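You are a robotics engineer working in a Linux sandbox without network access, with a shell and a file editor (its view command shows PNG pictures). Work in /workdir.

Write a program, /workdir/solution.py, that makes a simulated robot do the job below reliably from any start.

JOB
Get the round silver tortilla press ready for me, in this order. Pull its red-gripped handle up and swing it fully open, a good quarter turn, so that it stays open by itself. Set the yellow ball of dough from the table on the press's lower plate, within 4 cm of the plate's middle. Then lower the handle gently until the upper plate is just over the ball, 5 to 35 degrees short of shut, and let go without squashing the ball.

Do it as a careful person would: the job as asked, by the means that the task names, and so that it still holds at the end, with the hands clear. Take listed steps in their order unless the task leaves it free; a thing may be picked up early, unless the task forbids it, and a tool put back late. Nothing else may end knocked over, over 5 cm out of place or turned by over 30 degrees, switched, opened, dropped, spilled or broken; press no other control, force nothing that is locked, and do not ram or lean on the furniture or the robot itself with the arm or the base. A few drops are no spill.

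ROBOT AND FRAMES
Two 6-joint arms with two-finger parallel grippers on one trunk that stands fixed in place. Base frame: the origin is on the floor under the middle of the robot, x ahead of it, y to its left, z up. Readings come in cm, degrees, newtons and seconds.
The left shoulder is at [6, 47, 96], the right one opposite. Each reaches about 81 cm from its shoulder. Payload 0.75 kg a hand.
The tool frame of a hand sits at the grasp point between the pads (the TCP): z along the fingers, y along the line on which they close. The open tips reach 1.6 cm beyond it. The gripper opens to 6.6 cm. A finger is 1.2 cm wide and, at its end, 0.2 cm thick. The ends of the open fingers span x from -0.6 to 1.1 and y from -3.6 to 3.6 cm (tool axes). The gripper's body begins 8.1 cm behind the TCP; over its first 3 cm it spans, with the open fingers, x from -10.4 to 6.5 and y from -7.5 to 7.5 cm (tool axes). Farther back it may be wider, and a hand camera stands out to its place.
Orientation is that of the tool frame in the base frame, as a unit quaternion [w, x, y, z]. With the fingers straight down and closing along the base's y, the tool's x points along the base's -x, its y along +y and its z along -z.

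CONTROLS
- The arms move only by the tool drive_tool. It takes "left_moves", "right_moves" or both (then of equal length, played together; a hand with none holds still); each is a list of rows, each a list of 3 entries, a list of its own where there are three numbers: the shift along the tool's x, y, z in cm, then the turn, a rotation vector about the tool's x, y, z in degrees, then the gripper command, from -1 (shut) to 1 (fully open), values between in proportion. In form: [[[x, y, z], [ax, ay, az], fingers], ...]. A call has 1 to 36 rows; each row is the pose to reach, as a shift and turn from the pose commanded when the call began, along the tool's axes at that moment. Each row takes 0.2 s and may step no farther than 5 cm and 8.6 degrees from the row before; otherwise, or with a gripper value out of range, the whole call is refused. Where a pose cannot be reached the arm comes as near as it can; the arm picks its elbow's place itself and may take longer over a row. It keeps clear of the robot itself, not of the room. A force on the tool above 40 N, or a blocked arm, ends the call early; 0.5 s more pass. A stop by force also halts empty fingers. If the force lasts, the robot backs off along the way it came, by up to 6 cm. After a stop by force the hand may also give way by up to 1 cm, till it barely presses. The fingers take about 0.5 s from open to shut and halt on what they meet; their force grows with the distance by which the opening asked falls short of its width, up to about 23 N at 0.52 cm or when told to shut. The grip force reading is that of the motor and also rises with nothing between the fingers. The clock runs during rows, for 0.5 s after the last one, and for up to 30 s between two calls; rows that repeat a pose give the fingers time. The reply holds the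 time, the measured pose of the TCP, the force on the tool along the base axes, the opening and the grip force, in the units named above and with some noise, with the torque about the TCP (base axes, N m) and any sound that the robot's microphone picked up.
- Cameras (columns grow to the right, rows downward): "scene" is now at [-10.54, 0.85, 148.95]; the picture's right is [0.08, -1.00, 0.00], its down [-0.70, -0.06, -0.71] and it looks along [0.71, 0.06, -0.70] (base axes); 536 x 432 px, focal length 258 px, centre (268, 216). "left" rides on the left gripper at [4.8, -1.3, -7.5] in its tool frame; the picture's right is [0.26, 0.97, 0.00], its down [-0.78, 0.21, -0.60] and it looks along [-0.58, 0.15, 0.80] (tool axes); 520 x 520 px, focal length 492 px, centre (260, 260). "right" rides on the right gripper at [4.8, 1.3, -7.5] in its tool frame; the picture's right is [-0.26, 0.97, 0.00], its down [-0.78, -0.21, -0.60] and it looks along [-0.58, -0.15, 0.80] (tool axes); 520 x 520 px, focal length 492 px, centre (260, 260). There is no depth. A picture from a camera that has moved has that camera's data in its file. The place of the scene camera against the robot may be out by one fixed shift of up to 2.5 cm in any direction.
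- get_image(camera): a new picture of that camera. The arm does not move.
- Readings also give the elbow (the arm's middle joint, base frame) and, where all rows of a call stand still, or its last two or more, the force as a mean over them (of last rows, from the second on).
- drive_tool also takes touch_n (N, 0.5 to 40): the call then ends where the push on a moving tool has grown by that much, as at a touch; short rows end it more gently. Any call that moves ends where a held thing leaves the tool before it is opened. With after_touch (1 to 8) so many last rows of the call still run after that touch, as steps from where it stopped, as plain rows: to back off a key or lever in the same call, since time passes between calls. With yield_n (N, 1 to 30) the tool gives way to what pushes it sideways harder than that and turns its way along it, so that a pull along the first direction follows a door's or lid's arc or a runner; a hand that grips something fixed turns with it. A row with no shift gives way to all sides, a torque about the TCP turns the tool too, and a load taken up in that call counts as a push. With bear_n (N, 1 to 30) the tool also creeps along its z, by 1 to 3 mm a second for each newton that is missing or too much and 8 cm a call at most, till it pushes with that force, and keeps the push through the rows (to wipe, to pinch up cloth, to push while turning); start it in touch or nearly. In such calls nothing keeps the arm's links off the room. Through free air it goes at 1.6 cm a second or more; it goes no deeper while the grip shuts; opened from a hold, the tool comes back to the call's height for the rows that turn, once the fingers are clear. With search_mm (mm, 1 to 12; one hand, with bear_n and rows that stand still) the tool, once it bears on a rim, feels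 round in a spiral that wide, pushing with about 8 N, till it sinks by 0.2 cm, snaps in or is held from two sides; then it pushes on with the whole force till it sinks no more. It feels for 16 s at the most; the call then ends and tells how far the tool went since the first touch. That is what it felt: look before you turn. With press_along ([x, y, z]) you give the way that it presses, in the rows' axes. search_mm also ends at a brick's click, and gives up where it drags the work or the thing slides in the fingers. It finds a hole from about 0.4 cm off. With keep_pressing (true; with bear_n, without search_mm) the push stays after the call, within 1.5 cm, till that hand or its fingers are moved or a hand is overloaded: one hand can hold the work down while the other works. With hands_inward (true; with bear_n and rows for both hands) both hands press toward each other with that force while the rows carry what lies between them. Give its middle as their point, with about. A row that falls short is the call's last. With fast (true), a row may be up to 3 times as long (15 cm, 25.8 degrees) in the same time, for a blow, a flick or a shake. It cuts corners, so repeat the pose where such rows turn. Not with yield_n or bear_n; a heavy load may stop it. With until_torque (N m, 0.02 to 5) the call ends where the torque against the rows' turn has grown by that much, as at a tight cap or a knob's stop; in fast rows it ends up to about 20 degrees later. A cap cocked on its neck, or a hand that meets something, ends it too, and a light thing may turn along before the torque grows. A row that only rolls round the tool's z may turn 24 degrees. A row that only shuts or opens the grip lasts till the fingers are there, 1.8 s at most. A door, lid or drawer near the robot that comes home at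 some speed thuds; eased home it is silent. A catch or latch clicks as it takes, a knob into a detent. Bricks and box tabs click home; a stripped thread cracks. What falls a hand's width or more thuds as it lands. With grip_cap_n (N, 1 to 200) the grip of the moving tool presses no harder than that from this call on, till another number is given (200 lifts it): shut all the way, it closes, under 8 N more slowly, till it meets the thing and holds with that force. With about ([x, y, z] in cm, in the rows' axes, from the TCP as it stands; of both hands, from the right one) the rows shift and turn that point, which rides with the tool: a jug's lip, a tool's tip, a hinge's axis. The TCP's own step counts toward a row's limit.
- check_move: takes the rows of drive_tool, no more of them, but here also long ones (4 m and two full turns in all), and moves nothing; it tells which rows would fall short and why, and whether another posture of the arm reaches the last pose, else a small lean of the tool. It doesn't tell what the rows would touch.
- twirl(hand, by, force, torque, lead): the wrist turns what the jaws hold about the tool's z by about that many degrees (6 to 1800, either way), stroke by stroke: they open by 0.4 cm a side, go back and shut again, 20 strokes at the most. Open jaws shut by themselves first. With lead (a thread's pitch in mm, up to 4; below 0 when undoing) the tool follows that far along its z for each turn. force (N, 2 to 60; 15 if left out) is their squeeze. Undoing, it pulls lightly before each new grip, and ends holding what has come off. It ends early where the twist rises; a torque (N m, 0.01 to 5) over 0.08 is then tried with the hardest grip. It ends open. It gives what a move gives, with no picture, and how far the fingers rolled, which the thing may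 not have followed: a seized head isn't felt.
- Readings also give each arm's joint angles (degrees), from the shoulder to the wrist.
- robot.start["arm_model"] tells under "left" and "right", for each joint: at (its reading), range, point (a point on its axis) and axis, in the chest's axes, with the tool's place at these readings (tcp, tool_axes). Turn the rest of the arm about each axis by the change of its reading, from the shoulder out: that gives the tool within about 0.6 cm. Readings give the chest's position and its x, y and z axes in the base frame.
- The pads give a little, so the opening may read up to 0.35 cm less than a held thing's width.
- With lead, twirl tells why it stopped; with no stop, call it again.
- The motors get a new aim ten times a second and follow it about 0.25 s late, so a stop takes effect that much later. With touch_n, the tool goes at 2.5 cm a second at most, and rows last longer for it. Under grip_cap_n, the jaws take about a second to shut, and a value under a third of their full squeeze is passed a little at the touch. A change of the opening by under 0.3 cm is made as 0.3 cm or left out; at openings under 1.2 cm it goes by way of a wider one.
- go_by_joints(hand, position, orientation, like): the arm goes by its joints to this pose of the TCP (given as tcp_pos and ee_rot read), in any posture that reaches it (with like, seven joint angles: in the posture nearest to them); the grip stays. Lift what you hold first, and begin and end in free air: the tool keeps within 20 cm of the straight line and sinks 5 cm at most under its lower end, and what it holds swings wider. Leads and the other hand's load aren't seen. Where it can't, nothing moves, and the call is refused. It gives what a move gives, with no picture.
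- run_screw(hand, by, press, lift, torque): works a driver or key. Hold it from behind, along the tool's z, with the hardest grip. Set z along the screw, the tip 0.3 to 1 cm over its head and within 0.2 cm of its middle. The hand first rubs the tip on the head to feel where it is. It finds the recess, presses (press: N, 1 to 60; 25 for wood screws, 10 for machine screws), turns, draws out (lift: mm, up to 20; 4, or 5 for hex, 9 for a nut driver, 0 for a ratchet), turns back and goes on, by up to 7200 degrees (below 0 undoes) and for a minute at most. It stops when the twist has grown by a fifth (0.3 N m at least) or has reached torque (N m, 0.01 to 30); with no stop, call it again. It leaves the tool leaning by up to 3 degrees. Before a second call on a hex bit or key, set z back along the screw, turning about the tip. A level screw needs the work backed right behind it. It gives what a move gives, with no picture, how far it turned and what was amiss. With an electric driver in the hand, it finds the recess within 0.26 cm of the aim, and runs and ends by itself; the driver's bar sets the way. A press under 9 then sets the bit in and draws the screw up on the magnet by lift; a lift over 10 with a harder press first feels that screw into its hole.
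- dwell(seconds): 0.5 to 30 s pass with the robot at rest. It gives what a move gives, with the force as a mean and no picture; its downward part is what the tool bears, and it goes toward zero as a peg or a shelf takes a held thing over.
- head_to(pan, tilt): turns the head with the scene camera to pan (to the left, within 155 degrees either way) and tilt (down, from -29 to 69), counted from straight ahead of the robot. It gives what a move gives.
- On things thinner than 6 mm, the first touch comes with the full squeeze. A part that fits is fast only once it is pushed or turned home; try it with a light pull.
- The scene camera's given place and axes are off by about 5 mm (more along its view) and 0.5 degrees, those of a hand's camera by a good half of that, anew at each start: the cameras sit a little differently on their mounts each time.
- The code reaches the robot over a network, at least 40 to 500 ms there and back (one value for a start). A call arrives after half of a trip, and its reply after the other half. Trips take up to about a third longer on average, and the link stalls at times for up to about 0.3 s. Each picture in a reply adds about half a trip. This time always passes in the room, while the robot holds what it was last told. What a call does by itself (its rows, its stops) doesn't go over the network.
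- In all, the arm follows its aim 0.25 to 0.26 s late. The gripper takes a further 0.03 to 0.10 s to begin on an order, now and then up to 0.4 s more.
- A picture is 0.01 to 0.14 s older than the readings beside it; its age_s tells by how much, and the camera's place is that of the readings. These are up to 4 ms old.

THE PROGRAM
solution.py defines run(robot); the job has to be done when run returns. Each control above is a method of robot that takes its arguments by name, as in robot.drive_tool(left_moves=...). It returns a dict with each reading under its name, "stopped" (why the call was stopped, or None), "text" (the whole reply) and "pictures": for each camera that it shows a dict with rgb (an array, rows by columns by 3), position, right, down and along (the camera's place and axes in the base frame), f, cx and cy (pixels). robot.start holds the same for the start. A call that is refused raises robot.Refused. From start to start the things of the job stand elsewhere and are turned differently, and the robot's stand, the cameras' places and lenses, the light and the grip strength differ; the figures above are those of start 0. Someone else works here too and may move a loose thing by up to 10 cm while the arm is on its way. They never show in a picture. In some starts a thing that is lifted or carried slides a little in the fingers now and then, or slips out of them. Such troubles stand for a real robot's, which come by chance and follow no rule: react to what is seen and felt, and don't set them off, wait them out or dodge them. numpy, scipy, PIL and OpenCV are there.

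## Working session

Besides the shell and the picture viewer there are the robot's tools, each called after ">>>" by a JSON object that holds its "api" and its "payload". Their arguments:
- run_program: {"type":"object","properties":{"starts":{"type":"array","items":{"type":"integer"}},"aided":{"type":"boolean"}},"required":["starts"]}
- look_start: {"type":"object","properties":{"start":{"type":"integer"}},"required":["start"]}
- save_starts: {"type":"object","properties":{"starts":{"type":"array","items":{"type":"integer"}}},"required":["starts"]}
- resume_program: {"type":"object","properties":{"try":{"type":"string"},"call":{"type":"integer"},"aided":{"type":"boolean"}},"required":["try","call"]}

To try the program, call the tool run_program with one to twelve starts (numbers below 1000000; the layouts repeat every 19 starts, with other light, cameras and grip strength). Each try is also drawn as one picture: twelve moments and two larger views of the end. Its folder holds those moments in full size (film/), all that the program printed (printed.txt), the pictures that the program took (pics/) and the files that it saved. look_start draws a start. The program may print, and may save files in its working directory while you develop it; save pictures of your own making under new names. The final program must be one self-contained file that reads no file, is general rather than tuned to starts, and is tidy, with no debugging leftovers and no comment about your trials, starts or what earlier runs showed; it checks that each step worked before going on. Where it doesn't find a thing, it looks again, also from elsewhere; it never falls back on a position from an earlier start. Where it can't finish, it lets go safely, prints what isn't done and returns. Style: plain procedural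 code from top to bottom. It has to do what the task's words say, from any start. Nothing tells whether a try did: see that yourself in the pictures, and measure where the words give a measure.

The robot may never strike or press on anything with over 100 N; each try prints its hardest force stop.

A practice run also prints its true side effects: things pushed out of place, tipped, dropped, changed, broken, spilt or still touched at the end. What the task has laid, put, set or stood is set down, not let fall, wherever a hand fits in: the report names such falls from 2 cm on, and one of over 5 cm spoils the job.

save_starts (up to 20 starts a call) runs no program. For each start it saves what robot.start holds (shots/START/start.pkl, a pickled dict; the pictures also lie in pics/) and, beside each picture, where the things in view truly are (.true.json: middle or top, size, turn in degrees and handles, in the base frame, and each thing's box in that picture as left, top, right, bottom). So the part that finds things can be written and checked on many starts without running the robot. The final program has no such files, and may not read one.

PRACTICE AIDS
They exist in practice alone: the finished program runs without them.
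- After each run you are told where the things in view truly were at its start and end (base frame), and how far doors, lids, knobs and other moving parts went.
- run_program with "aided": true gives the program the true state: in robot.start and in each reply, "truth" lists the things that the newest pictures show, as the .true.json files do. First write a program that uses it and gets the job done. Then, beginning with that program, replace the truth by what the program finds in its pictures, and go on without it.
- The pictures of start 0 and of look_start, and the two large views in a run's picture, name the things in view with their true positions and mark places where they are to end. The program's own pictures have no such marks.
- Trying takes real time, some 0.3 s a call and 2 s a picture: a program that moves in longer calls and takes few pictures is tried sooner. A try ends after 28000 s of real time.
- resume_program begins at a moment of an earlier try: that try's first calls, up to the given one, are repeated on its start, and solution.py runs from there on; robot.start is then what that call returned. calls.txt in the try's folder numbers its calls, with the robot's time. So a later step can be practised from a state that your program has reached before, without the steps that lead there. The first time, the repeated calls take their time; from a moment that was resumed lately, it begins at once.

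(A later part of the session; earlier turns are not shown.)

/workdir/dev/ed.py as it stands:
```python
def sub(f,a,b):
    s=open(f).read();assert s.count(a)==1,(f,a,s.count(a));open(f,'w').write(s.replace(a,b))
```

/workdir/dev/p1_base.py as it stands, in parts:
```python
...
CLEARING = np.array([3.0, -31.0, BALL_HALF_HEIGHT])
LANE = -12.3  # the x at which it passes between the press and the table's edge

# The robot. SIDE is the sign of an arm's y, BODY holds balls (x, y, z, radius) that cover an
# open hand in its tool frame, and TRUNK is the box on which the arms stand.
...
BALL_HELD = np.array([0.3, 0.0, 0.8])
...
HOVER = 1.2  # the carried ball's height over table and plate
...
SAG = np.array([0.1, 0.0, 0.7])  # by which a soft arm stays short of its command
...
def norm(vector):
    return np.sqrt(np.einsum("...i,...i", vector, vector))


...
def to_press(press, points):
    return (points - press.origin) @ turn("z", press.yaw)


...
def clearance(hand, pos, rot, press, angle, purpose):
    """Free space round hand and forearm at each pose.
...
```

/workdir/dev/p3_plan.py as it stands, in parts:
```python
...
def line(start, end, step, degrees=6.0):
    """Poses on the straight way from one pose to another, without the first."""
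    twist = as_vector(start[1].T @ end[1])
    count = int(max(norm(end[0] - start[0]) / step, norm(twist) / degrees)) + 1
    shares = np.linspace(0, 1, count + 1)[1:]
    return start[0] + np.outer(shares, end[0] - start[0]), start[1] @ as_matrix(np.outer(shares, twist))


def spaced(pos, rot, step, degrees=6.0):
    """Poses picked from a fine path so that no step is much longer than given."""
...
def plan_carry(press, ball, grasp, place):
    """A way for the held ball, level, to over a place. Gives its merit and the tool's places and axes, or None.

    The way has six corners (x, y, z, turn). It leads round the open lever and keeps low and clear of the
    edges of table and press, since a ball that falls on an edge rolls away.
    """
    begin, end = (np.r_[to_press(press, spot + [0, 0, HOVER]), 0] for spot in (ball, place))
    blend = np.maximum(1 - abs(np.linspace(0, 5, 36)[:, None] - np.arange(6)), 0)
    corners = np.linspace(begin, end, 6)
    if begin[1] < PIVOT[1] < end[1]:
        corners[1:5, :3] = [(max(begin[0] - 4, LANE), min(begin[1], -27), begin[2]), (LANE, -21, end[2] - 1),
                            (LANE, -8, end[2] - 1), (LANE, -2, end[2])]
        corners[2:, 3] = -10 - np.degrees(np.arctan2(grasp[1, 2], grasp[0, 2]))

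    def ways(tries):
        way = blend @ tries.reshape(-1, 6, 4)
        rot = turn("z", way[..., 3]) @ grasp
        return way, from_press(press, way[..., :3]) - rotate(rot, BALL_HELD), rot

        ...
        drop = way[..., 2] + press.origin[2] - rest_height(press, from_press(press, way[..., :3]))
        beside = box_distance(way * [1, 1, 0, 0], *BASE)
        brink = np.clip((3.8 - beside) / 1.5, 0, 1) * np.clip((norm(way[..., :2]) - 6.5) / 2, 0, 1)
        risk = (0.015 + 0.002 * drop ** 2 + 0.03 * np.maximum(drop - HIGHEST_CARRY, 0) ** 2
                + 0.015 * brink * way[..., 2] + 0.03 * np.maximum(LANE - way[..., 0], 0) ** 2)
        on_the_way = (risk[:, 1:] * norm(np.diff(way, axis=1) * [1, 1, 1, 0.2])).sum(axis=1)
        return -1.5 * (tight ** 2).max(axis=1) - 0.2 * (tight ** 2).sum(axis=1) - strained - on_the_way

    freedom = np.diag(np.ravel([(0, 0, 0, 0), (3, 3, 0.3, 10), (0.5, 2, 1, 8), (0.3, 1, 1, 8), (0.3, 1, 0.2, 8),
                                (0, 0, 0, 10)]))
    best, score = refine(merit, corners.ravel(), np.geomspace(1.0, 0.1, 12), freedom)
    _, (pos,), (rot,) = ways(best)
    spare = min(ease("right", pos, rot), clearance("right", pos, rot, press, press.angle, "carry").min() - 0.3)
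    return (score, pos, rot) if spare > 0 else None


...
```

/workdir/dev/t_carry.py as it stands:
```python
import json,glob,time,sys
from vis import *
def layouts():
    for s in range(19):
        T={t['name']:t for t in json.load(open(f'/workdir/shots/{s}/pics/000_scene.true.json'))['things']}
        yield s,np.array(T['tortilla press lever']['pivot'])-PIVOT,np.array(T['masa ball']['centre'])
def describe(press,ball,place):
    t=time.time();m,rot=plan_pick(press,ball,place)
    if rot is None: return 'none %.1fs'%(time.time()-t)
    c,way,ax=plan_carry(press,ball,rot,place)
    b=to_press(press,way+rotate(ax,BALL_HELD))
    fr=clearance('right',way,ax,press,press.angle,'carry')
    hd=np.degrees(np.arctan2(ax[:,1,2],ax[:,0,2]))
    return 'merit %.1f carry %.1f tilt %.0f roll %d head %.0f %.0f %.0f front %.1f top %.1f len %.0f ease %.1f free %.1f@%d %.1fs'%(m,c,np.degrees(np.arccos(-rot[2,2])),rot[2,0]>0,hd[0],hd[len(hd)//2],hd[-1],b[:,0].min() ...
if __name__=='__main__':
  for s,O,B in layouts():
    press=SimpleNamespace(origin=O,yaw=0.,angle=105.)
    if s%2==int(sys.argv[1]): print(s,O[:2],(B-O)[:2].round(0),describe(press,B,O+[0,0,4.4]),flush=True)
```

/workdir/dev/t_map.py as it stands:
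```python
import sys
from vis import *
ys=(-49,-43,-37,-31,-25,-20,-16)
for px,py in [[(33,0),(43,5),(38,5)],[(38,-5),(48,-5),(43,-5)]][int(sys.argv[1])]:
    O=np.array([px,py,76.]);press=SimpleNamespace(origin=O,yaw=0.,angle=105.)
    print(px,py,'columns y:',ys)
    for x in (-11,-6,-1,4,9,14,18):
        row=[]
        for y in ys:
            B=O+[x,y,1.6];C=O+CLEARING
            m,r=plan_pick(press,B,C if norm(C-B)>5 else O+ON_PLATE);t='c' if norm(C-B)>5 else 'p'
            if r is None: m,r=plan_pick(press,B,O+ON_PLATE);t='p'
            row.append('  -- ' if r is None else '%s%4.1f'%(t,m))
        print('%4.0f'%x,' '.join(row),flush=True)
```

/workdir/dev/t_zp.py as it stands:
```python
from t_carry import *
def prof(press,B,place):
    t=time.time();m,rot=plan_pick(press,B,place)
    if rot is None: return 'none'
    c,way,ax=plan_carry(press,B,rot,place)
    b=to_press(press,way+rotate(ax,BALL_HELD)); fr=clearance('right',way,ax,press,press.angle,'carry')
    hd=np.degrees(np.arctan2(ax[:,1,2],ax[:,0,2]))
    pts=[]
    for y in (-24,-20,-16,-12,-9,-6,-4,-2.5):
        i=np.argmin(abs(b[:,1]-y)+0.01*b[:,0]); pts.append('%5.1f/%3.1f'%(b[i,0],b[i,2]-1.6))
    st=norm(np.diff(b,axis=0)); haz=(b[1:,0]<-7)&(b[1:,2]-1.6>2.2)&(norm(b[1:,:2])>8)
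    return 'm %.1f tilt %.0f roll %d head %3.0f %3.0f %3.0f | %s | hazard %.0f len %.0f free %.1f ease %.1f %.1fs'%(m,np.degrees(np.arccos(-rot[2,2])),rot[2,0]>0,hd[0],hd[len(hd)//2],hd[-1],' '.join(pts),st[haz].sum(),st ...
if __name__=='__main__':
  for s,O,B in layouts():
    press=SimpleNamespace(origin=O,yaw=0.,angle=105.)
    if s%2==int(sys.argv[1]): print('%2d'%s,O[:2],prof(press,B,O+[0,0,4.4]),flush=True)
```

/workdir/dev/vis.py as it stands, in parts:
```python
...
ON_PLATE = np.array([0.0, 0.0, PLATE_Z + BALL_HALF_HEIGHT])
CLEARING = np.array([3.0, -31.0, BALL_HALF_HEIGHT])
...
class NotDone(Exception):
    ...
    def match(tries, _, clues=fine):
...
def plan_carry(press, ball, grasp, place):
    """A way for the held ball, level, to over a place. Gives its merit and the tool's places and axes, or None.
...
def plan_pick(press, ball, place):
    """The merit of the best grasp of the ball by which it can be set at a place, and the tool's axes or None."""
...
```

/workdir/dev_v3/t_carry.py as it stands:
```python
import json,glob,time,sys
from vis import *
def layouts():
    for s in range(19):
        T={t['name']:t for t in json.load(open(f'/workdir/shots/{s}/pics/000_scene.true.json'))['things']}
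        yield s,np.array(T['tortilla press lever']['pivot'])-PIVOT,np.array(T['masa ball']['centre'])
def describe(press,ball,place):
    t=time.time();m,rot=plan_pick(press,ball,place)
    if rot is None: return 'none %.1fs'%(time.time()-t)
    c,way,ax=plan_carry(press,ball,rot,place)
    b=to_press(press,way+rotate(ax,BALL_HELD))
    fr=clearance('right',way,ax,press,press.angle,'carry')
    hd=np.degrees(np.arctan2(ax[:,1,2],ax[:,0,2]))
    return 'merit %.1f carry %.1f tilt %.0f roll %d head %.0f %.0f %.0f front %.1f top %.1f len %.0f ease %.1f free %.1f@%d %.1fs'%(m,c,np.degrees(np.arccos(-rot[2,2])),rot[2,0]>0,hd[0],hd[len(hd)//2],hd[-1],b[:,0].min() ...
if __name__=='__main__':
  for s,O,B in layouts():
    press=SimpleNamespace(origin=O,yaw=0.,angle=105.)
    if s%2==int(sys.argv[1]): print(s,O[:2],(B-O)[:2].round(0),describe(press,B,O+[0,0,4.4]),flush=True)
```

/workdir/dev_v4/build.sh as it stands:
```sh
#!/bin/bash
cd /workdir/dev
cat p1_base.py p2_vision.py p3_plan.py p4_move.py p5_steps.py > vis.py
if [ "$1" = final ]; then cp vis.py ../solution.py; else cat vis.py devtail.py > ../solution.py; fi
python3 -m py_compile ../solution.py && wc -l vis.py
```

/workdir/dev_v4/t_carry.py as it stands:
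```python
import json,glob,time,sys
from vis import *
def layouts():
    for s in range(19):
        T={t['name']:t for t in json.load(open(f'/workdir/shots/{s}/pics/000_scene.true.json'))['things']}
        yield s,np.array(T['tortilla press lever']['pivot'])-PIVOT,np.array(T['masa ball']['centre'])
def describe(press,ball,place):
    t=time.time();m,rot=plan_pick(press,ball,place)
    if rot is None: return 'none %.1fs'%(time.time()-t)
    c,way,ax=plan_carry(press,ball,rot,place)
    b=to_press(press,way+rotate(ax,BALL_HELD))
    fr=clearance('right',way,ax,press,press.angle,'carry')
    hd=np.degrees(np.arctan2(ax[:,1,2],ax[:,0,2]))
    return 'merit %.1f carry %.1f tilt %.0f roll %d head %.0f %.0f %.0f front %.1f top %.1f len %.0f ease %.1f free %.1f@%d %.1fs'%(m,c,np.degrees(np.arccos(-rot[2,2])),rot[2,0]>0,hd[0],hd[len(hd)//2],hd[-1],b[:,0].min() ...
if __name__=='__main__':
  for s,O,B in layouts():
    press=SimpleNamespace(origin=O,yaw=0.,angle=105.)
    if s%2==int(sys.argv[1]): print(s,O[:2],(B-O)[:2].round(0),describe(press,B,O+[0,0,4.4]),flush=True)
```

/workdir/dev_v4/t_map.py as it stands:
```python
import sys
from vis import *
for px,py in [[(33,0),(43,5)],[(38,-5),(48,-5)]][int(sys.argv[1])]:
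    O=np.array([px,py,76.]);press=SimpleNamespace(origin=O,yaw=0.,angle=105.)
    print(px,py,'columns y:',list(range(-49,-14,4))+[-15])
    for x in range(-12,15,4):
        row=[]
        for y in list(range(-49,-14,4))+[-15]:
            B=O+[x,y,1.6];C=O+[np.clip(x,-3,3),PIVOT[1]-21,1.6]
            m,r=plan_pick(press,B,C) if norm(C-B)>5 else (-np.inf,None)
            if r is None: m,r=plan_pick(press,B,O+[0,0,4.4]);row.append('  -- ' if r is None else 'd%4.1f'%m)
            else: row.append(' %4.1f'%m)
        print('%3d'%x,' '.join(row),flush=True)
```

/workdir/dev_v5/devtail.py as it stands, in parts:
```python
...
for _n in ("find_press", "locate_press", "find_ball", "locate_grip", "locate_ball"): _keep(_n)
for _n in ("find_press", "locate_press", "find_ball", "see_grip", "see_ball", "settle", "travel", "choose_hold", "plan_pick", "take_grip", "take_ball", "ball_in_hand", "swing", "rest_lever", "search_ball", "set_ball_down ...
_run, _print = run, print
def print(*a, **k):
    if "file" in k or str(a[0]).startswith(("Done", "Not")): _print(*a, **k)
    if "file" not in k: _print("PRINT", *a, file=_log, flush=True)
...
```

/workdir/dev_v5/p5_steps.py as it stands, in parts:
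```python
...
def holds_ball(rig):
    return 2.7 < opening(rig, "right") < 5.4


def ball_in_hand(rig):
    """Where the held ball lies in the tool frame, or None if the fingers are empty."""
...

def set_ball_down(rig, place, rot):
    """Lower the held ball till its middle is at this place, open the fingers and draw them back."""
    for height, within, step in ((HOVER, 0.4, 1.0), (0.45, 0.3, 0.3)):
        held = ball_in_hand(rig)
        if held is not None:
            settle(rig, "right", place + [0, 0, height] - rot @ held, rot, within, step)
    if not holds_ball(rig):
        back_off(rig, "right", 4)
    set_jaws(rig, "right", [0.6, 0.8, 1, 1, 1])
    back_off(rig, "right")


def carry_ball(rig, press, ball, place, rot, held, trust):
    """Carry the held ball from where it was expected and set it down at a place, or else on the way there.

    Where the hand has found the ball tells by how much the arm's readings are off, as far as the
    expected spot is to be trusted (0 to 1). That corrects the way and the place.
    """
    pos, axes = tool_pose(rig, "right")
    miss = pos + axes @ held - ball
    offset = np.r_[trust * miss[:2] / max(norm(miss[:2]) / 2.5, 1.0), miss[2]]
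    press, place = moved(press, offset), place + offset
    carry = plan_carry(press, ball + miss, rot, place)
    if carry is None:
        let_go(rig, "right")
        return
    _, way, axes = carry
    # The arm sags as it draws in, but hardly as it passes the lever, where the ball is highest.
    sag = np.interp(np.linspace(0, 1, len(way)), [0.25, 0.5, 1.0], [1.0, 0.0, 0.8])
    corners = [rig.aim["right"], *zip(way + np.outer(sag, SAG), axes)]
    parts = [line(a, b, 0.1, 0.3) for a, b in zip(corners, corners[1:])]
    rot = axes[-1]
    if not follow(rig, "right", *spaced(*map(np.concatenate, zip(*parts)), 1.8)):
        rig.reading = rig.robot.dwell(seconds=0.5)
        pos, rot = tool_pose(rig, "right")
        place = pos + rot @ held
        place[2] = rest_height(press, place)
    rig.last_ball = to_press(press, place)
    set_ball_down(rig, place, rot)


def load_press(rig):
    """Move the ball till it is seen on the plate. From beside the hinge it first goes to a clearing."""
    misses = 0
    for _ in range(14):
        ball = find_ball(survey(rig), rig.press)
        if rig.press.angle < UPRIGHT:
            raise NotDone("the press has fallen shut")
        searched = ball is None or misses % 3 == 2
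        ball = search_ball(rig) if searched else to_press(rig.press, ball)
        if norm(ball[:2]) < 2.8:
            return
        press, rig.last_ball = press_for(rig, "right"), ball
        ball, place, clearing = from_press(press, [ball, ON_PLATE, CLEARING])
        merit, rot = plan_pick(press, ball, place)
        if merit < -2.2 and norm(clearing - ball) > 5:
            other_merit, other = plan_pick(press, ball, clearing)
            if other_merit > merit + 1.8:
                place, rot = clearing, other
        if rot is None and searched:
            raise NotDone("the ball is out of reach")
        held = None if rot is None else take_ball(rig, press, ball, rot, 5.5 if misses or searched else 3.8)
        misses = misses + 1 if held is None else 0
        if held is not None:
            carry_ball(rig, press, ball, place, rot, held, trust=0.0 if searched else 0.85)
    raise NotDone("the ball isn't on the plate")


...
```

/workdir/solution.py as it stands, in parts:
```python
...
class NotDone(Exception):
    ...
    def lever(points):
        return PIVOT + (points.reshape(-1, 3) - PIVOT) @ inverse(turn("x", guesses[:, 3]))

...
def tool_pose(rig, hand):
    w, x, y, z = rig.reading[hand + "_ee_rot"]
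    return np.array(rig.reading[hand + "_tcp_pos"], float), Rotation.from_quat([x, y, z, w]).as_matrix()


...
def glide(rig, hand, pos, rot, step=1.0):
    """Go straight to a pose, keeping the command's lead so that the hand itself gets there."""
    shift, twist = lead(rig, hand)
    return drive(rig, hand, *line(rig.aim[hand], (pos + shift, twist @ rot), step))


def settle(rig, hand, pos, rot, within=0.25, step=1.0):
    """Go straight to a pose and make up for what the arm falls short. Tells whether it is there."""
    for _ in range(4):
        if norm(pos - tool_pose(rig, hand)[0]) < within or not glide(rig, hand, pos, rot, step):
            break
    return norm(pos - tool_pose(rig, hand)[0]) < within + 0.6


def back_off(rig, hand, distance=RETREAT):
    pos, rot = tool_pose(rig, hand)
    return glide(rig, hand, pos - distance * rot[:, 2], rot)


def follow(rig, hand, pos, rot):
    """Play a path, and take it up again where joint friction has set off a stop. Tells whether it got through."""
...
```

```bash
cd /workdir/dev && cat > t_lane.py <<'EOF'
import sys
from vis import *
ys=(-24,-20,-16,-12,-8,-4,0,4)
for px,py in [[(33,0),(43,5)],[(38,-5),(38,5)]][int(sys.argv[1])]:
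    O=np.array([px,py,76.]);press=SimpleNamespace(origin=O,yaw=0.,angle=105.)
    print(px,py,'columns y:',ys)
    for x in (-13.5,-12.3,-11.0):
        row=[]
        for y in ys:
            B=O+[x,y,1.6];C=O+CLEARING
            m,r=plan_pick(press,B,O+ON_PLATE);t='p'
            if r is None: m,r=plan_pick(press,B,C);t='c'
            row.append('    --     ' if r is None else '%s%4.1f/%2.0f/%3.0f'%(t,m,np.degrees(np.arccos(-r[2,2]))*(1 if r[2,0]<0 else -1),np.degrees(np.arctan2(r[1,2],r[0,2]))))
        print('%4.1f'%x,' '.join(row),flush=True)
EOF
export OMP_NUM_THREADS=1 OPENBLAS_NUM_THREADS=1; python3 t_lane.py 0 > /tmp/a & python3 t_lane.py 1 > /tmp/b; wait; cat /tmp/a /tmp/b
```

```text
33 0 columns y: (-24, -20, -16, -12, -8, -4, 0, 4)
-13.5 c-3.0/-23/180 c-4.7/-12/180     --          --      p-6.3/-12/180 p-4.4/-12/180 p-4.2/23/180 p-4.2/-12/180
-12.3 p-8.8/23/165 c-2.6/-46/150     --          --          --      p-3.8/-12/165 p-1.4/-12/180 p-1.4/-12/180
-11.0 p-7.8/23/165 p-8.9/23/150 c-3.6/46/135     --      p-3.9/12/  0 p-3.6/12/  0 p-1.1/12/180 p-1.1/-12/180
43 5 columns y: (-24, -20, -16, -12, -8, -4, 0, 4)
-13.5 p-1.4/31/-45 p-1.4/31/-45 p-1.4/31/-45 p-1.6/-23/-60 p-0.6/23/ 15 p-0.5/23/  0 p-0.4/23/  0 p-0.5/23/ 30
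-12.3 p-1.3/31/-45 p-2.3/23/  0 p-1.4/31/-45 p-2.1/38/-45 p-0.6/23/ 15 p-0.5/23/  0 p-0.5/23/  0 p-0.5/23/ 30
-11.0 p-1.2/31/-30 p-1.3/31/-30 p-2.3/38/-45 p-3.8/38/-30 p-0.7/23/ 15 p-0.5/23/  0 p-0.6/23/  0 p-0.7/31/ 15
38 -5 columns y: (-24, -20, -16, -12, -8, -4, 0, 4)
-13.5 p-2.9/-12/  0 p-2.9/-12/  0 p-3.6/-12/-15 p-6.4/-12/  0 p-1.0/-12/  0 p-1.0/-12/  0 p-0.9/-12/  0 p-1.0/-12/  0
-12.3 p-8.0/12/120 p-2.9/-12/ 15 p-5.4/-12/-15 p-6.4/-23/-75 p-1.9/12/  0 p-0.9/-12/  0 p-0.9/-12/  0 p-0.9/-12/  0
-11.0 p-3.0/-12/-60 p-7.3/12/  0 c-0.5/-38/105 p-8.9/38/-75 p-1.5/12/  0 p-0.9/12/  0 p-0.9/12/  0 p-0.9/12/  0
38 5 columns y: (-24, -20, -16, -12, -8, -4, 0, 4)
-13.5 p-3.2/-12/  0 p-3.2/-12/  0 p-3.8/-12/-15 p-6.8/-12/  0 p-1.2/-12/  0 p-1.0/-12/  0 p-1.0/-12/  0 p-1.7/23/135
-12.3 p-4.1/23/105 p-3.1/-12/ 15 p-4.7/23/105 p-6.4/-23/-75 p-2.2/12/  0 p-1.0/-12/  0 p-1.0/-12/  0 p-1.4/12/ 45
-11.0 p-3.6/-12/-60 p-3.3/-12/ 30 p-6.7/23/105 c-3.6/46/ 90 p-1.7/12/  0 p-1.0/-12/  0 p-1.0/-12/ 15 p-1.6/12/ 15
```

```bash
cd /workdir/runs && python3 - <<'EOF'
import glob,re,numpy as np
for f in sorted(glob.glob('0[12]*/log.txt')):
    if f[:3]<'016': continue
    last=None
    for l in open(f):
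        m=re.match(r'take_ball .*-> \[(.*)\]',l)
        if m: last=np.array(eval(m.group(1))); first=True; continue
        m=re.match(r'ball_in_hand \(\) -> \[(.*)\]',l)
        if m and last is not None:
            d=np.array(eval(m.group(1)))-last; last=None
            if np.linalg.norm(d)>0.2: print(f,d.round(2))
        if l.startswith('ball_in_hand () -> None'): last=None
EOF
cd ../dev; cat > t_up.py <<'EOF'
from t_carry import *
for s,O,B in layouts():
    if s%2!=int(sys.argv[1]): continue
    press=SimpleNamespace(origin=O,yaw=0.,angle=105.)
    for place in (O+ON_PLATE,O+CLEARING):
        m,rot=plan_pick(press,B,place)
        if rot is None: continue
        c,way,ax=plan_carry(press,B,rot,place)
        f=[clearance('right',way+d,ax,press,105.,'carry').min() for d in (0,[0,0,1.5],[0,0,3.],[0,0,3.]-7*ax[:,:,2])]
        print(s,O[:2],'m %.1f'%m,np.round(f,1),flush=True);break
EOF
export OMP_NUM_THREADS=1 OPENBLAS_NUM_THREADS=1; python3 t_up.py 0 > /tmp/a & python3 t_up.py 1 > /tmp/b; wait; cat /tmp/a /tmp/b
```

```text
016_start1005/log.txt [-0.03  0.06 -0.52]
016_start1008/log.txt [ 0.    0.09 -0.28]
020_start1013/log.txt [ 0.26  0.07 -0.14]
020_start1015/log.txt [ 0.71  0.3  -0.73]
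020_start1017/log.txt [-0.23  0.01  0.17]
022_start26/log.txt [ 0.22 -0.01  0.25]
023_start1002/log.txt [0.22 0.06 0.05]
023_start22/log.txt [-0.19 -0.15  0.65]
025_start26/log.txt [0.78 0.13 0.58]
0 [43.  0.] m -1.2 [1.5 1.4 1.1 3.3]
2 [38.  0.] m -3.2 [1.3 0.9 0.5 2.2]
4 [38. -5.] m -1.6 [1.5 1.3 1.1 2.4]
6 [43.  0.] m -1.2 [1.5 1.8 2.5 5.9]
8 [43.  5.] m -0.3 [1.6 2.8 2.4 4.1]
10 [43.  5.] m -1.1 [1.5 1.7 2.2 4.2]
12 [33.  0.] m -3.0 [1.2 1.2 1.  0.7]
14 [38.  0.] m -0.2 [1.6 1.8 1.5 1.2]
16 [38.  5.] m -1.8 [1.5 1.3 1.1 0.1]
18 [43. -5.] m -1.0 [1.5 1.9 1.4 4. ]
1 [43.  0.] m -1.1 [1.5 1.7 1.4 2.5]
3 [33.  0.] m -0.2 [1.6 2.7 2.8 2.8]
5 [43.  5.] m -1.0 [1.5 1.8 1.5 3.2]
7 [38.  5.] m -1.6 [1.5 1.3 1.  1.4]
9 [48. -5.] m -1.1 [1.5 2.  1.8 4.1]
11 [43.  0.] m -1.1 [1.5 1.3 0.7 3.2]
13 [38. -5.] m -1.8 [1.5 1.6 1.5 1.5]
15 [43.  5.] m -1.2 [1.5 1.7 2.4 5.2]
17 [43.  0.] m -1.2 [1.5 1.2 0.8 2.6]
```

```bash
cd /workdir/dev && python3 - <<'EOF'
from ed import sub
sub('p3_plan.py', '''    """A way for the held ball, level, to over a place. Gives its merit and the tool's places and axes, or None.

    The way has six corners (x, y, z, turn). It leads round the open lever and keeps low and clear of the
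    edges of table and press, since a ball that falls on an edge rolls away.
    """
    begin, end = (np.r_[to_press(press, spot + [0, 0, HOVER]), 0] for spot in (ball, place))
    blend = np.maximum(1 - abs(np.linspace(0, 5, 36)[:, None] - np.arange(6)), 0)
    corners = np.linspace(begin, end, 6)
''', '''    """A way for the held ball, level, to over a place. Gives its merit and the tool's places and axes, or None.

    The way has six corners (x, y, z, turn), and its last leg is level. It leads round the open lever and
    keeps low and clear of the edges of table and press, since a ball that falls on an edge rolls away.
    """
    begin, end = (np.r_[to_press(press, spot + [0, 0, HOVER]), 0] for spot in (ball, place))
    blend = np.maximum(1 - abs(np.linspace(0, 5, 5 * LEG + 1)[:, None] - np.arange(6)), 0)
    last_leg = (end - begin) * [1, 1, 0, 0] / max(norm((end - begin)[:2]) / abs(LANE), 1.0)
    corners = np.vstack([np.linspace(begin, end - last_leg, 5), end])
''')
sub('p3_plan.py', '''(0.3, 1, 1, 8), (0.3, 1, 0.2, 8),
                                (0, 0, 0, 10)]))''', '''(0.3, 1, 1, 8), (0.3, 0.7, 0, 8),
                                (0, 0, 0, 10)]))''')
sub('p1_base.py', '''LANE = -12.3  # the x at which it passes between the press and the table's edge
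''', '''LANE = -12.3  # the x at which it passes between the press and the table's edge
LEG = 7  # poses on each straight leg of its way
''')
sub('p5_steps.py', '''def set_ball_down(rig, place, rot):
    """Lower the held ball till its middle is at this place, open the fingers and draw them back."""
    for height, within, step in ((HOVER, 0.4, 1.0), (0.45, 0.3, 0.3)):
        held = ball_in_hand(rig)
        if held is not None:
            settle(rig, "right", place + [0, 0, height] - rot @ held, rot, within, step)
    if not holds_ball(rig):
        back_off(rig, "right", 4)
''', '''def steer_ball(rig, place, rot, within, step):
    """Bring the ball's middle straight to a place, however it has slid in the fingers, if it is still in them."""
    held = ball_in_hand(rig)
    if held is not None:
        settle(rig, "right", place - rot @ held, rot, within, step)


def set_ball_down(rig, place, rot):
    """Lower the held ball till its middle is at this place, open the fingers and draw them back.

    Fingers that have lost the ball first go straight up, so that they don't drag it along.
    """
    steer_ball(rig, place + [0, 0, HOVER], rot, 0.4, 2.0)
    steer_ball(rig, place + [0, 0, 0.45], rot, 0.3, 0.3)
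    if not holds_ball(rig):
        pos, axes = tool_pose(rig, "right")
        glide(rig, "right", pos + [0, 0, 4.5], axes)
''')
sub('p5_steps.py', '''    _, way, axes = carry
    # The arm sags as it draws in, but hardly as it passes the lever, where the ball is highest.
    sag = np.interp(np.linspace(0, 1, len(way)), [0.25, 0.5, 1.0], [1.0, 0.0, 0.8])
    corners = [rig.aim["right"], *zip(way + np.outer(sag, SAG), axes)]
    parts = [line(a, b, 0.1, 0.3) for a, b in zip(corners, corners[1:])]
    rot = axes[-1]
    if not follow(rig, "right", *spaced(*map(np.concatenate, zip(*parts)), 1.8)):
        rig.reading''', '''    way, axes, rot = carry[1][:-LEG], carry[2][:-LEG], carry[2][-1]
    # The arm sags as it draws in, but hardly as it passes the lever.
    sag = np.interp(np.arange(len(way)), [LEG, 2 * LEG], [1.0, 0.0])
    corners = [rig.aim["right"], *zip(way + np.outer(sag, SAG), axes)]
    parts = [line(a, b, 0.1, 0.3) for a, b in zip(corners, corners[1:])]
    if follow(rig, "right", *spaced(*map(np.concatenate, zip(*parts)), 1.8)):
        steer_ball(rig, way[-1] + axes[-1] @ BALL_HELD, axes[-1], 0.3, 0.6)
    else:
        rig.reading''')
EOF
./build.sh >/dev/null; cp final_026.py ../solution.py
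export OMP_NUM_THREADS=1 OPENBLAS_NUM_THREADS=1; python3 t_zp.py 0 > /tmp/a & python3 t_zp.py 1 > /tmp/b; wait; cat /tmp/a /tmp/b | sort -k2,3;  python3 t_lane.py 0 > /tmp/a & python3 t_lane.py 1 > /tmp/b; wait; cat /tmp/a /tmp/b
```

```text
 3 [33.  0.] none
12 [33.  0.] m -3.2 tilt 31 roll 0 head -15   0 -19 |  -5.1/3.0  -9.5/3.8 -11.7/4.3 -11.7/4.4 -11.8/4.5 -11.7/4.3 -11.6/4.1 -11.5/4.0 | hazard 28 len 51 free 1.1 ease 3.5 5.5s
 2 [38.  0.] m -3.2 tilt 23 roll 1 head  15  -7 -15 |  -4.4/2.0  -7.9/2.3 -12.5/2.7 -12.5/2.6 -12.5/2.5 -12.4/2.9 -12.1/3.6 -10.2/4.0 | hazard 25 len 38 free 1.3 ease 1.7 6.8s
14 [38.  0.] none
 7 [38.  5.] m -1.7 tilt 31 roll 0 head   0 -11  -3 |  -1.6/1.0  -8.9/2.8 -11.6/4.1 -12.3/4.0 -12.8/3.9 -12.3/3.9 -11.5/4.0  -9.7/4.0 | hazard 24 len 45 free 1.5 ease 1.6 7.3s
16 [38.  5.] m -1.8 tilt 31 roll 0 head   0 -10  -2 |  -5.9/2.7 -12.3/3.8 -12.3/3.8 -12.4/3.8 -12.4/3.8 -12.4/3.8 -11.9/4.0  -8.4/4.0 | hazard 27 len 52 free 1.5 ease 1.6 5.7s
 4 [38. -5.] m -1.6 tilt 23 roll 1 head -30  -6   3 |  -7.6/2.4 -11.0/2.8 -12.6/2.9 -12.5/2.7 -12.4/2.5 -12.4/2.8 -12.4/3.5 -10.7/4.0 | hazard 29 len 51 free 1.5 ease 3.4 6.0s
13 [38. -5.] m -1.9 tilt 31 roll 0 head -15 -11   6 |  -5.9/2.6 -12.3/3.8 -12.4/3.8 -12.4/3.8 -12.4/3.8 -12.5/3.8 -12.8/4.0  -9.2/4.0 | hazard 29 len 53 free 1.5 ease 2.3 7.6s
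 0 [43.  0.] m -1.3 tilt 38 roll 0 head -15 -16  -4 |  -7.5/1.0 -11.4/1.0 -11.8/1.0 -12.2/1.1 -12.3/1.1 -12.4/1.9 -12.3/3.2 -12.2/3.6 | hazard 8 len 56 free 1.6 ease 3.0 7.5s
 1 [43.  0.] m -1.2 tilt 38 roll 0 head -15 -23 -10 |  -7.9/1.1 -11.8/1.1 -12.0/1.1 -12.3/1.1 -12.4/1.1 -12.3/1.9 -12.1/2.8 -11.9/3.6 | hazard 8 len 50 free 1.6 ease 2.6 7.4s
 6 [43.  0.] m -1.2 tilt 38 roll 0 head -15 -24 -20 | -11.0/1.0 -11.3/1.0 -11.9/1.1 -12.1/1.1 -12.4/1.1 -12.7/1.1 -12.2/2.4 -11.7/3.6 | hazard 6 len 54 free 1.6 ease 1.4 5.6s
11 [43.  0.] m -1.2 tilt 46 roll 0 head  15 -21  -2 |   1.9/1.2  -5.2/1.0  -9.8/1.0 -12.1/1.1 -12.1/1.0 -11.9/2.3 -11.7/3.2 -11.5/4.0 | hazard 8 len 41 free 1.5 ease 2.9 6.2s
17 [43.  0.] m -1.3 tilt 46 roll 0 head   0 -23 -15 |  -2.2/1.2  -7.2/1.1 -12.2/1.0 -12.2/1.0 -12.2/1.0 -12.2/1.0 -11.9/2.3 -11.5/4.0 | hazard 6 len 52 free 1.6 ease 2.3 5.6s
 5 [43.  5.] m -1.1 tilt 38 roll 0 head   0  -3   1 |  -3.8/1.0 -12.1/1.1 -12.2/1.0 -12.2/1.0 -12.3/1.0 -12.2/1.9 -10.4/4.0  -6.9/4.0 | hazard 6 len 44 free 1.5 ease 1.4 6.6s
 8 [43.  5.] none
10 [43.  5.] m -1.2 tilt 38 roll 0 head   0 -17   2 |  -4.3/1.0  -9.0/1.0 -12.2/1.0 -12.3/1.0 -12.4/1.0 -12.4/2.3 -12.3/3.6  -8.8/4.0 | hazard 8 len 47 free 1.5 ease 1.4 5.6s
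15 [43.  5.] m -1.3 tilt 38 roll 0 head -15  -9   7 | -10.7/1.0 -12.2/1.1 -12.3/1.1 -12.3/1.1 -12.3/1.1 -12.3/1.6 -12.3/3.6  -8.8/4.0 | hazard 7 len 54 free 1.6 ease 2.0 7.1s
18 [43. -5.] m -1.0 tilt 38 roll 0 head  15 -10 -13 |  -4.8/1.2  -8.0/1.1 -12.1/1.1 -12.3/1.1 -12.3/1.1 -12.3/2.4 -12.3/4.0  -8.8/4.0 | hazard 7 len 36 free 1.6 ease 1.8 4.2s
 9 [48. -5.] m -1.1 tilt 31 roll 1 head -30 -22 -20 | -11.1/1.1 -12.0/1.0 -12.2/1.0 -12.3/1.0 -12.4/1.0 -12.5/1.0 -12.5/1.0 -11.6/3.6 | hazard 6 len 48 free 1.6 ease 2.2 7.5s
33 0 columns y: (-24, -20, -16, -12, -8, -4, 0, 4)
-13.5 c-3.0/-23/180 c-4.8/-12/180     --          --      p-10.7/-12/180 p-4.4/-12/180 p-4.1/23/180 p-4.3/-12/180
-12.3 p-8.9/23/165 c-2.6/-46/150     --          --          --      p-3.9/-12/165 p-1.4/-12/180 p-1.4/-12/180
-11.0 p-7.9/23/165 p-8.9/23/150 c-3.6/46/135     --      p-4.4/12/  0 p-3.7/12/  0 p-1.1/12/180 p-1.2/-12/180
43 5 columns y: (-24, -20, -16, -12, -8, -4, 0, 4)
-13.5 p-1.5/31/-45 p-1.3/31/-45 p-1.4/31/-45 p-1.6/-23/-60 p-0.6/23/ 15 p-0.6/23/  0 p-0.6/23/  0 p-0.5/23/ 30
-12.3 p-1.3/31/-45 p-2.8/23/  0 p-1.5/31/-45 p-2.2/38/-45 p-0.8/23/ 15 p-0.5/23/  0 p-0.4/23/  0 p-0.5/23/ 30
-11.0 p-1.3/31/-30 p-1.3/31/-30 p-2.3/38/-45 p-3.9/38/-30 p-1.1/31/ 15 p-0.5/23/  0 p-0.5/23/  0 p-0.7/31/ 15
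38 -5 columns y: (-24, -20, -16, -12, -8, -4, 0, 4)
-13.5 p-3.0/-12/  0 p-2.9/-12/  0 p-3.7/-12/-15 p-6.4/-12/  0 p-1.0/-12/  0 p-1.0/-12/  0 p-0.9/-12/  0 p-1.0/-12/  0
-12.3 p-7.9/12/120 p-2.9/-12/ 15 p-5.5/-12/-15 p-6.4/-23/-75 p-1.9/12/  0 p-0.9/-12/  0 p-1.0/-12/  0 p-1.0/-12/  0
-11.0 p-3.0/-12/-60 p-6.9/12/  0 p-10.5/12/105 p-8.9/38/-75 p-1.6/12/  0 p-0.9/12/  0 p-0.9/12/  0 p-0.9/12/  0
38 5 columns y: (-24, -20, -16, -12, -8, -4, 0, 4)
-13.5 p-3.2/-12/  0 p-3.2/-12/  0 p-3.9/-12/-15 p-7.1/-12/  0 p-1.3/-12/  0 p-1.0/-12/  0 p-0.9/-12/  0 p-1.7/23/135
-12.3 p-4.0/23/105 p-3.2/-12/ 15 p-4.6/23/105 p-6.4/-23/-75 p-2.3/12/  0 p-1.0/-12/  0 p-1.0/-12/  0 p-1.3/12/ 45
-11.0 p-3.6/-12/-60 p-3.3/-12/ 30 p-6.5/23/105 c-3.6/46/ 90 p-2.0/12/  0 p-1.0/-12/  0 p-1.0/-12/ 15 p-1.6/12/ 15
```

```bash
cd /workdir/dev && export OMP_NUM_THREADS=1 OPENBLAS_NUM_THREADS=1; (timeout 560 python3 t_map.py 0 > /tmp/a & timeout 560 python3 t_map.py 1 > /tmp/b; wait); cat /tmp/a /tmp/b
```

```text
33 0 columns y: (-49, -43, -37, -31, -25, -20, -16)
 -11 c-0.7 c-0.6 c-0.6 c-0.5 c-0.6 c-1.1 c-3.6
  -6 c-0.3 c-0.1 c-0.1 c-0.0 c-0.2 c-0.4 c-1.2
  -1 c-0.1 c-0.0 c 0.1 p-3.4 c 0.1 c-0.2 c-1.6
   4 c-0.1 c 0.0 c 0.2 p-3.2 c 0.2 c-0.2 c-0.5
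   9 c-0.1 c 0.0 c 0.1 c 0.2 c 0.1 c-0.2 c-0.3
  14 c-0.1 c-0.0 c 0.1 c 0.1 c 0.0 c-0.1 c-0.2
  18 c-0.2 c-0.1 c-0.0 c 0.0 c-0.0 c-0.1 c-0.3
43 5 columns y: (-49, -43, -37, -31, -25, -20, -16)
 -11 c-0.2 c-0.1 c 0.0 c 0.0 c 0.0 c-0.0 c-0.4
  -6 c-0.1 c-0.0 c 0.1 c 0.1 c 0.1 c-0.0 c-0.3
  -1 c-0.1 c 0.0 c 0.1 p-1.1 c 0.2 c-0.2 c-1.5
   4 c-0.1 c 0.1 c 0.2 p-1.2 c 0.2 c-0.1 c-0.5
   9 c-0.1 c 0.0 c 0.1 c 0.2 c 0.1 c-0.1 c-0.3
  14 c-0.1 c-0.0 c 0.1 c 0.1 c 0.1 c-0.1 c-0.2
  18 c-0.1 c-0.1 c-0.0 c 0.0 c-0.0 c-0.1 c-0.3
38 5 columns y: (-49, -43, -37, -31, -25, -20, -16)
 -11 c-0.3 c-0.2 c-0.1 c-0.1 c-0.1 c-0.3 c-0.5
  -6 c-0.2 c-0.0 c 0.1 c 0.1 c 0.1 c-0.2 c-0.4
  -1 c-0.1 c 0.0 c 0.1 p-1.5 c 0.2 c-0.2 c-1.6
   4 c-0.1 c 0.0 c 0.2 p-1.5 c 0.2 c-0.1 c-0.5
   9 c-0.1 c 0.0 c 0.1 c 0.2 c 0.1 c-0.1 c-0.3
38 -5 columns y: (-49, -43, -37, -31, -25, -20, -16)
 -11 c-0.3 c-0.2 c-0.1 c-0.1 c-0.2 c-0.3 c-0.5
  -6 c-0.1 c-0.1 c 0.1 c 0.1 c 0.1 c-0.2 c-0.3
  -1 c-0.1 c-0.0 c 0.1 p-1.5 c 0.1 c-0.1 c-1.5
   4 c-0.1 c 0.0 c 0.1 p-1.7 c 0.1 c-0.1 c-0.5
   9 c-0.1 c-0.0 c 0.1 c 0.2 c 0.0 c-0.1 c-0.3
  14 c-0.1 c-0.1 c 0.1 c 0.1 c-0.0 c-0.1 c-0.2
  18 c-0.1 c-0.1 c-0.0 c 0.0 c-0.0 c-0.1 c-0.3
48 -5 columns y: (-49, -43, -37, -31, -25, -20, -16)
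 -11 c-0.2 c-0.1 c-0.0 c 0.0 c 0.0 c-0.0 c-0.3
  -6 c-0.1 c-0.0 c 0.1 c 0.1 c 0.1 c-0.0 c-0.2
  -1 c-0.1 c 0.0 c 0.1 p-1.1 c 0.2 c-0.1 c-1.5
   4 c-0.0 c 0.0 c 0.2 p-1.1 c 0.2 c-0.1 c-0.5
   9 c-0.1 c 0.0 c 0.1 c 0.2 c 0.1 c-0.0 c-0.3
  14 c-0.1 c-0.0 c 0.1 c 0.1 c 0.1 c-0.1 c-0.2
  18 c-0.1 c-0.1 c-0.0 c 0.0 c-0.0 c-0.1 c-0.3
43 -5 columns y: (-49, -43, -37, -31, -25, -20, -16)
 -11 c-0.2 c-0.1 c-0.0 c-0.0 c 0.0 c-0.0 c-0.3
  -6 c-0.1 c-0.0 c 0.1 c 0.1 c 0.1 c-0.0 c-0.3
  -1 c-0.1 c 0.0 c 0.1 p-1.1 c 0.1 c-0.1 c-1.5
   4 c-0.1 c 0.0 c 0.1 p-1.2 c 0.1 c-0.1 c-0.5
```

```bash
cd /workdir/dev && python3 - <<'EOF'
from ed import sub
sub('p5_steps.py', '''        if merit < -2.2 and norm(clearing - ball) > 5:
            other_merit, other = plan_pick(press, ball, clearing)
            if other_merit > merit + 1.8:
''', '''        if merit < -2.6 and norm(clearing - ball) > 5:
            other_merit, other = plan_pick(press, ball, clearing)
            if other_merit + plan_pick(press, clearing, place)[0] > merit + 0.8:
''')
s=open('devtail.py').read()
s=s.replace('"set_ball_down", ','"set_ball_down", "steer_ball", ')
open('devtail.py','w').write(s)
EOF
./build.sh
```

```text
1245 vis.py
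```

>>> {"api": "run_program", "payload": {"starts": [2002,2003,1019,19,9,2,4,12], "aided": true}}

```text
start 2002: the program ran to its end; ended at 224 s after 111 calls; force stops 0; side effects: none; picture: runs/032_start2002/film.png
truly, at the start (base frame, cm): tortilla press lever middle [38.0, 6.6, 80.6], turned to -0.0 degrees (shut 0.0, open 105.0); masa ball middle [41.9, -21.6, 77.6], turned 24.0 degrees; tortilla press plate top [38.0, 5.0, 78.8], turned 180.0 degrees
truly, at the end (base frame, cm): tortilla press lever middle [38.0, 6.0, 83.7], turned to 15.2 degrees (shut 0.0, open 105.0); dried corn canister middle [57.0, -58.5, 81.5], turned -90.0 degrees; spoon middle [58.0, -44.0, 76.4], turned -180.0 degrees; plantain chunk middle [60.7, 51.6, 78.7], turned 90.0 degrees
truly, parts that move: tortilla press lever turns from 0 (shut) to 105 (open) degrees: -0 at the start, -0 to 105 on the way, 15.2 at the end
Done: the ball is on the plate and the handle rests 13 degrees short of shut.

start 2003: the program ran to its end; ended at 381 s after 163 calls; force stops 0; side effects: none; picture: runs/032_start2003/film.png
truly, at the start (base frame, cm): tortilla press lever middle [43.0, 6.6, 80.6], turned to -0.0 degrees (shut 0.0, open 105.0); masa ball middle [48.3, -12.0, 77.6], turned 71.0 degrees; tortilla press plate top [43.0, 5.0, 78.8], turned 180.0 degrees; tortilla press middle [43.0, 4.8, 79.5], turned 180.0 degrees
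truly, at the end (base frame, cm): tortilla press lever middle [43.0, 6.1, 83.6], turned to 14.5 degrees (shut 0.0, open 105.0); masa ball middle [43.4, 6.5, 80.3], turned 84.0 degrees
truly, parts that move: tortilla press lever turns from 0 (shut) to 105 (open) degrees: -0 at the start, -0 to 105 on the way, 14.5 at the end
Done: the ball is on the plate and the handle rests 13 degrees short of shut.

start 1019: the program ran to its end; ended at 231 s after 115 calls; force stops 0; side effects: none; picture: runs/032_start1019/film.png
truly, at the start (base frame, cm): tortilla press lever middle [33.0, 1.6, 80.6], turned to -0.0 degrees (shut 0.0, open 105.0); masa ball middle [37.4, -28.6, 77.6], turned 148.0 degrees; tortilla press plate top [33.0, 0.0, 78.8], turned 180.0 degrees; tortilla press middle [33.0, -0.2, 79.5], turned 180.0 degrees; dried corn canister middle [52.0, -63.5, 81.5], turned -90.0 degrees; spoon middle [53.0, -49.0, 76.4], turned -180.0 degrees
truly, at the end (base frame, cm): tortilla press lever middle [33.0, 1.0, 83.8], turned to 15.9 degrees (shut 0.0, open 105.0); spoon middle [53.0, -49.0, 76.4], turned -180.0 degrees; plantain chunk middle [55.7, 46.6, 78.7], turned 90.0 degrees; dried corn canister middle [52.0, -63.5, 81.5], turned -90.0 degrees; plantain chunk middle [58.0, 50.7, 78.7], turned 90.0 degrees; orange half middle [54.0, 27.5, 78.9], turned 90.0 degrees; side plate middle [58.0, 48.0, 76.6], turned 90.0 degrees; plantain chunk middle [60.4, 46.7, 78.7], turned 90.0 degrees
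truly, parts that move: tortilla press lever turns from 0 (shut) to 105 (open) degrees: -0 at the start, -0 to 105 on the way, 15.9 at the end
Done: the ball is on the plate and the handle rests 14 degrees short of shut.

start 19: the program ran to its end; ended at 253 s after 118 calls; force stops 0; side effects: none; picture: runs/032_start19/film.png
truly, at the start (base frame, cm): tortilla press lever middle [43.0, 1.6, 80.6], turned to -0.0 degrees (shut 0.0, open 105.0); masa ball middle [50.5, -34.7, 77.6], turned 137.0 degrees; tortilla press plate top [43.0, 0.0, 78.8], turned -180.0 degrees; tortilla press middle [43.0, -0.2, 79.5], turned -180.0 degrees
truly, at the end (base frame, cm): tortilla press lever middle [43.0, 1.1, 83.5], turned to 14.3 degrees (shut 0.0, open 105.0); masa ball middle [45.1, 1.7, 80.4], turned 140.0 degrees; tortilla press plate top [43.0, 0.0, 78.8], turned -180.0 degrees
truly, parts that move: tortilla press lever turns from 0 (shut) to 105 (open) degrees: -0 at the start, -0 to 105 on the way, 14.3 at the end
Done: the ball is on the plate and the handle rests 12 degrees short of shut.

start 9: the program ran to its end; ended at 311 s after 148 calls; force stops 0; side effects: none; picture: runs/032_start9/film.png
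truly, at the start (base frame, cm): tortilla press lever middle [48.0, -3.4, 80.6], turned to -0.0 degrees (shut 0.0, open 105.0); masa ball middle [43.6, -39.2, 77.6], turned -28.0 degrees; tortilla press plate top [48.0, -5.0, 78.8], turned 180.0 degrees
truly, at the end (base frame, cm): tortilla press lever middle [48.0, -4.0, 83.7], turned to 15.0 degrees (shut 0.0, open 105.0)
truly, parts that move: tortilla press lever turns from 0 (shut) to 105 (open) degrees: -0 at the start, -0 to 105 on the way, 15 at the end
Done: the ball is on the plate and the handle rests 15 degrees short of shut.

start 2: the program ran to its end; ended at 299 s after 143 calls; force stops 0; side effects: none; picture: runs/032_start2/film.png
truly, at the start (base frame, cm): tortilla press lever middle [38.0, 1.6, 80.6], turned to -0.0 degrees (shut 0.0, open 105.0); masa ball middle [34.2, -21.2, 77.6], turned -32.0 degrees; tortilla press plate top [38.0, 0.0, 78.8], turned 180.0 degrees; tortilla press middle [38.0, -0.2, 79.5], turned 180.0 degrees
truly, at the end (base frame, cm): tortilla press lever middle [38.0, 1.0, 83.9], turned to 16.0 degrees (shut 0.0, open 105.0); spoon middle [58.0, -49.0, 76.4], turned -180.0 degrees; dried corn canister middle [57.0, -63.5, 81.5], turned -90.0 degrees
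truly, parts that move: tortilla press lever turns from 0 (shut) to 105 (open) degrees: -0 at the start, -0 to 105 on the way, 16 at the end
Done: the ball is on the plate and the handle rests 15 degrees short of shut.

start 4: the program ran to its end; ended at 228 s after 116 calls; force stops 0; side effects: none; picture: runs/032_start4/film.png
truly, at the start (base frame, cm): tortilla press lever middle [38.0, -3.4, 80.6], turned to -0.0 degrees (shut 0.0, open 105.0); masa ball middle [41.5, -38.4, 77.6], turned -75.0 degrees; tortilla press plate top [38.0, -5.0, 78.8], turned 180.0 degrees; tortilla press middle [38.0, -5.2, 79.5], turned 180.0 degrees
truly, at the end (base frame, cm): tortilla press lever middle [38.0, -4.0, 83.9], turned to 16.1 degrees (shut 0.0, open 105.0); spoon middle [58.0, -54.0, 76.4], turned -180.0 degrees
truly, parts that move: tortilla press lever turns from 0 (shut) to 105 (open) degrees: -0 at the start, -0 to 105 on the way, 16.1 at the end
Done: the ball is on the plate and the handle rests 15 degrees short of shut.

start 12: the program ran to its end; ended at 221 s after 115 calls; force stops 0; side effects: none; picture: runs/032_start12/film.png
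truly, at the start (base frame, cm): tortilla press lever middle [33.0, 1.6, 80.6], turned to -0.0 degrees (shut 0.0, open 105.0); masa ball middle [37.4, -28.6, 77.6], turned 148.0 degrees; tortilla press plate top [33.0, 0.0, 78.8], turned 180.0 degrees; tortilla press middle [33.0, -0.2, 79.5], turned 180.0 degrees; dried corn canister middle [52.0, -63.5, 81.5], turned -90.0 degrees; spoon middle [53.0, -49.0, 76.4], turned -180.0 degrees; orange half middle [54.0, 18.5, 78.9], turned 90.0 degrees
truly, at the end (base frame, cm): tortilla press lever middle [33.2, 0.9, 83.8], turned to 15.7 degrees (shut 0.0, open 105.0); spoon middle [53.0, -49.0, 76.4], turned -180.0 degrees; plantain chunk middle [55.7, 46.6, 78.7], turned 90.0 degrees; dried corn canister middle [52.0, -63.5, 81.5], turned -90.0 degrees; plantain chunk middle [58.0, 50.7, 78.7], turned 90.0 degrees; orange half middle [54.0, 27.5, 78.9], turned 90.0 degrees; side plate middle [58.0, 48.0, 76.6], turned 90.0 degrees; plantain chunk middle [60.4, 46.7, 78.7], turned 90.0 degrees
truly, parts that move: tortilla press lever turns from 0 (shut) to 105 (open) degrees: -0 at the start, -0 to 105 on the way, 15.7 at the end
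Done: the ball is on the plate and the handle rests 15 degrees short of shut.
```

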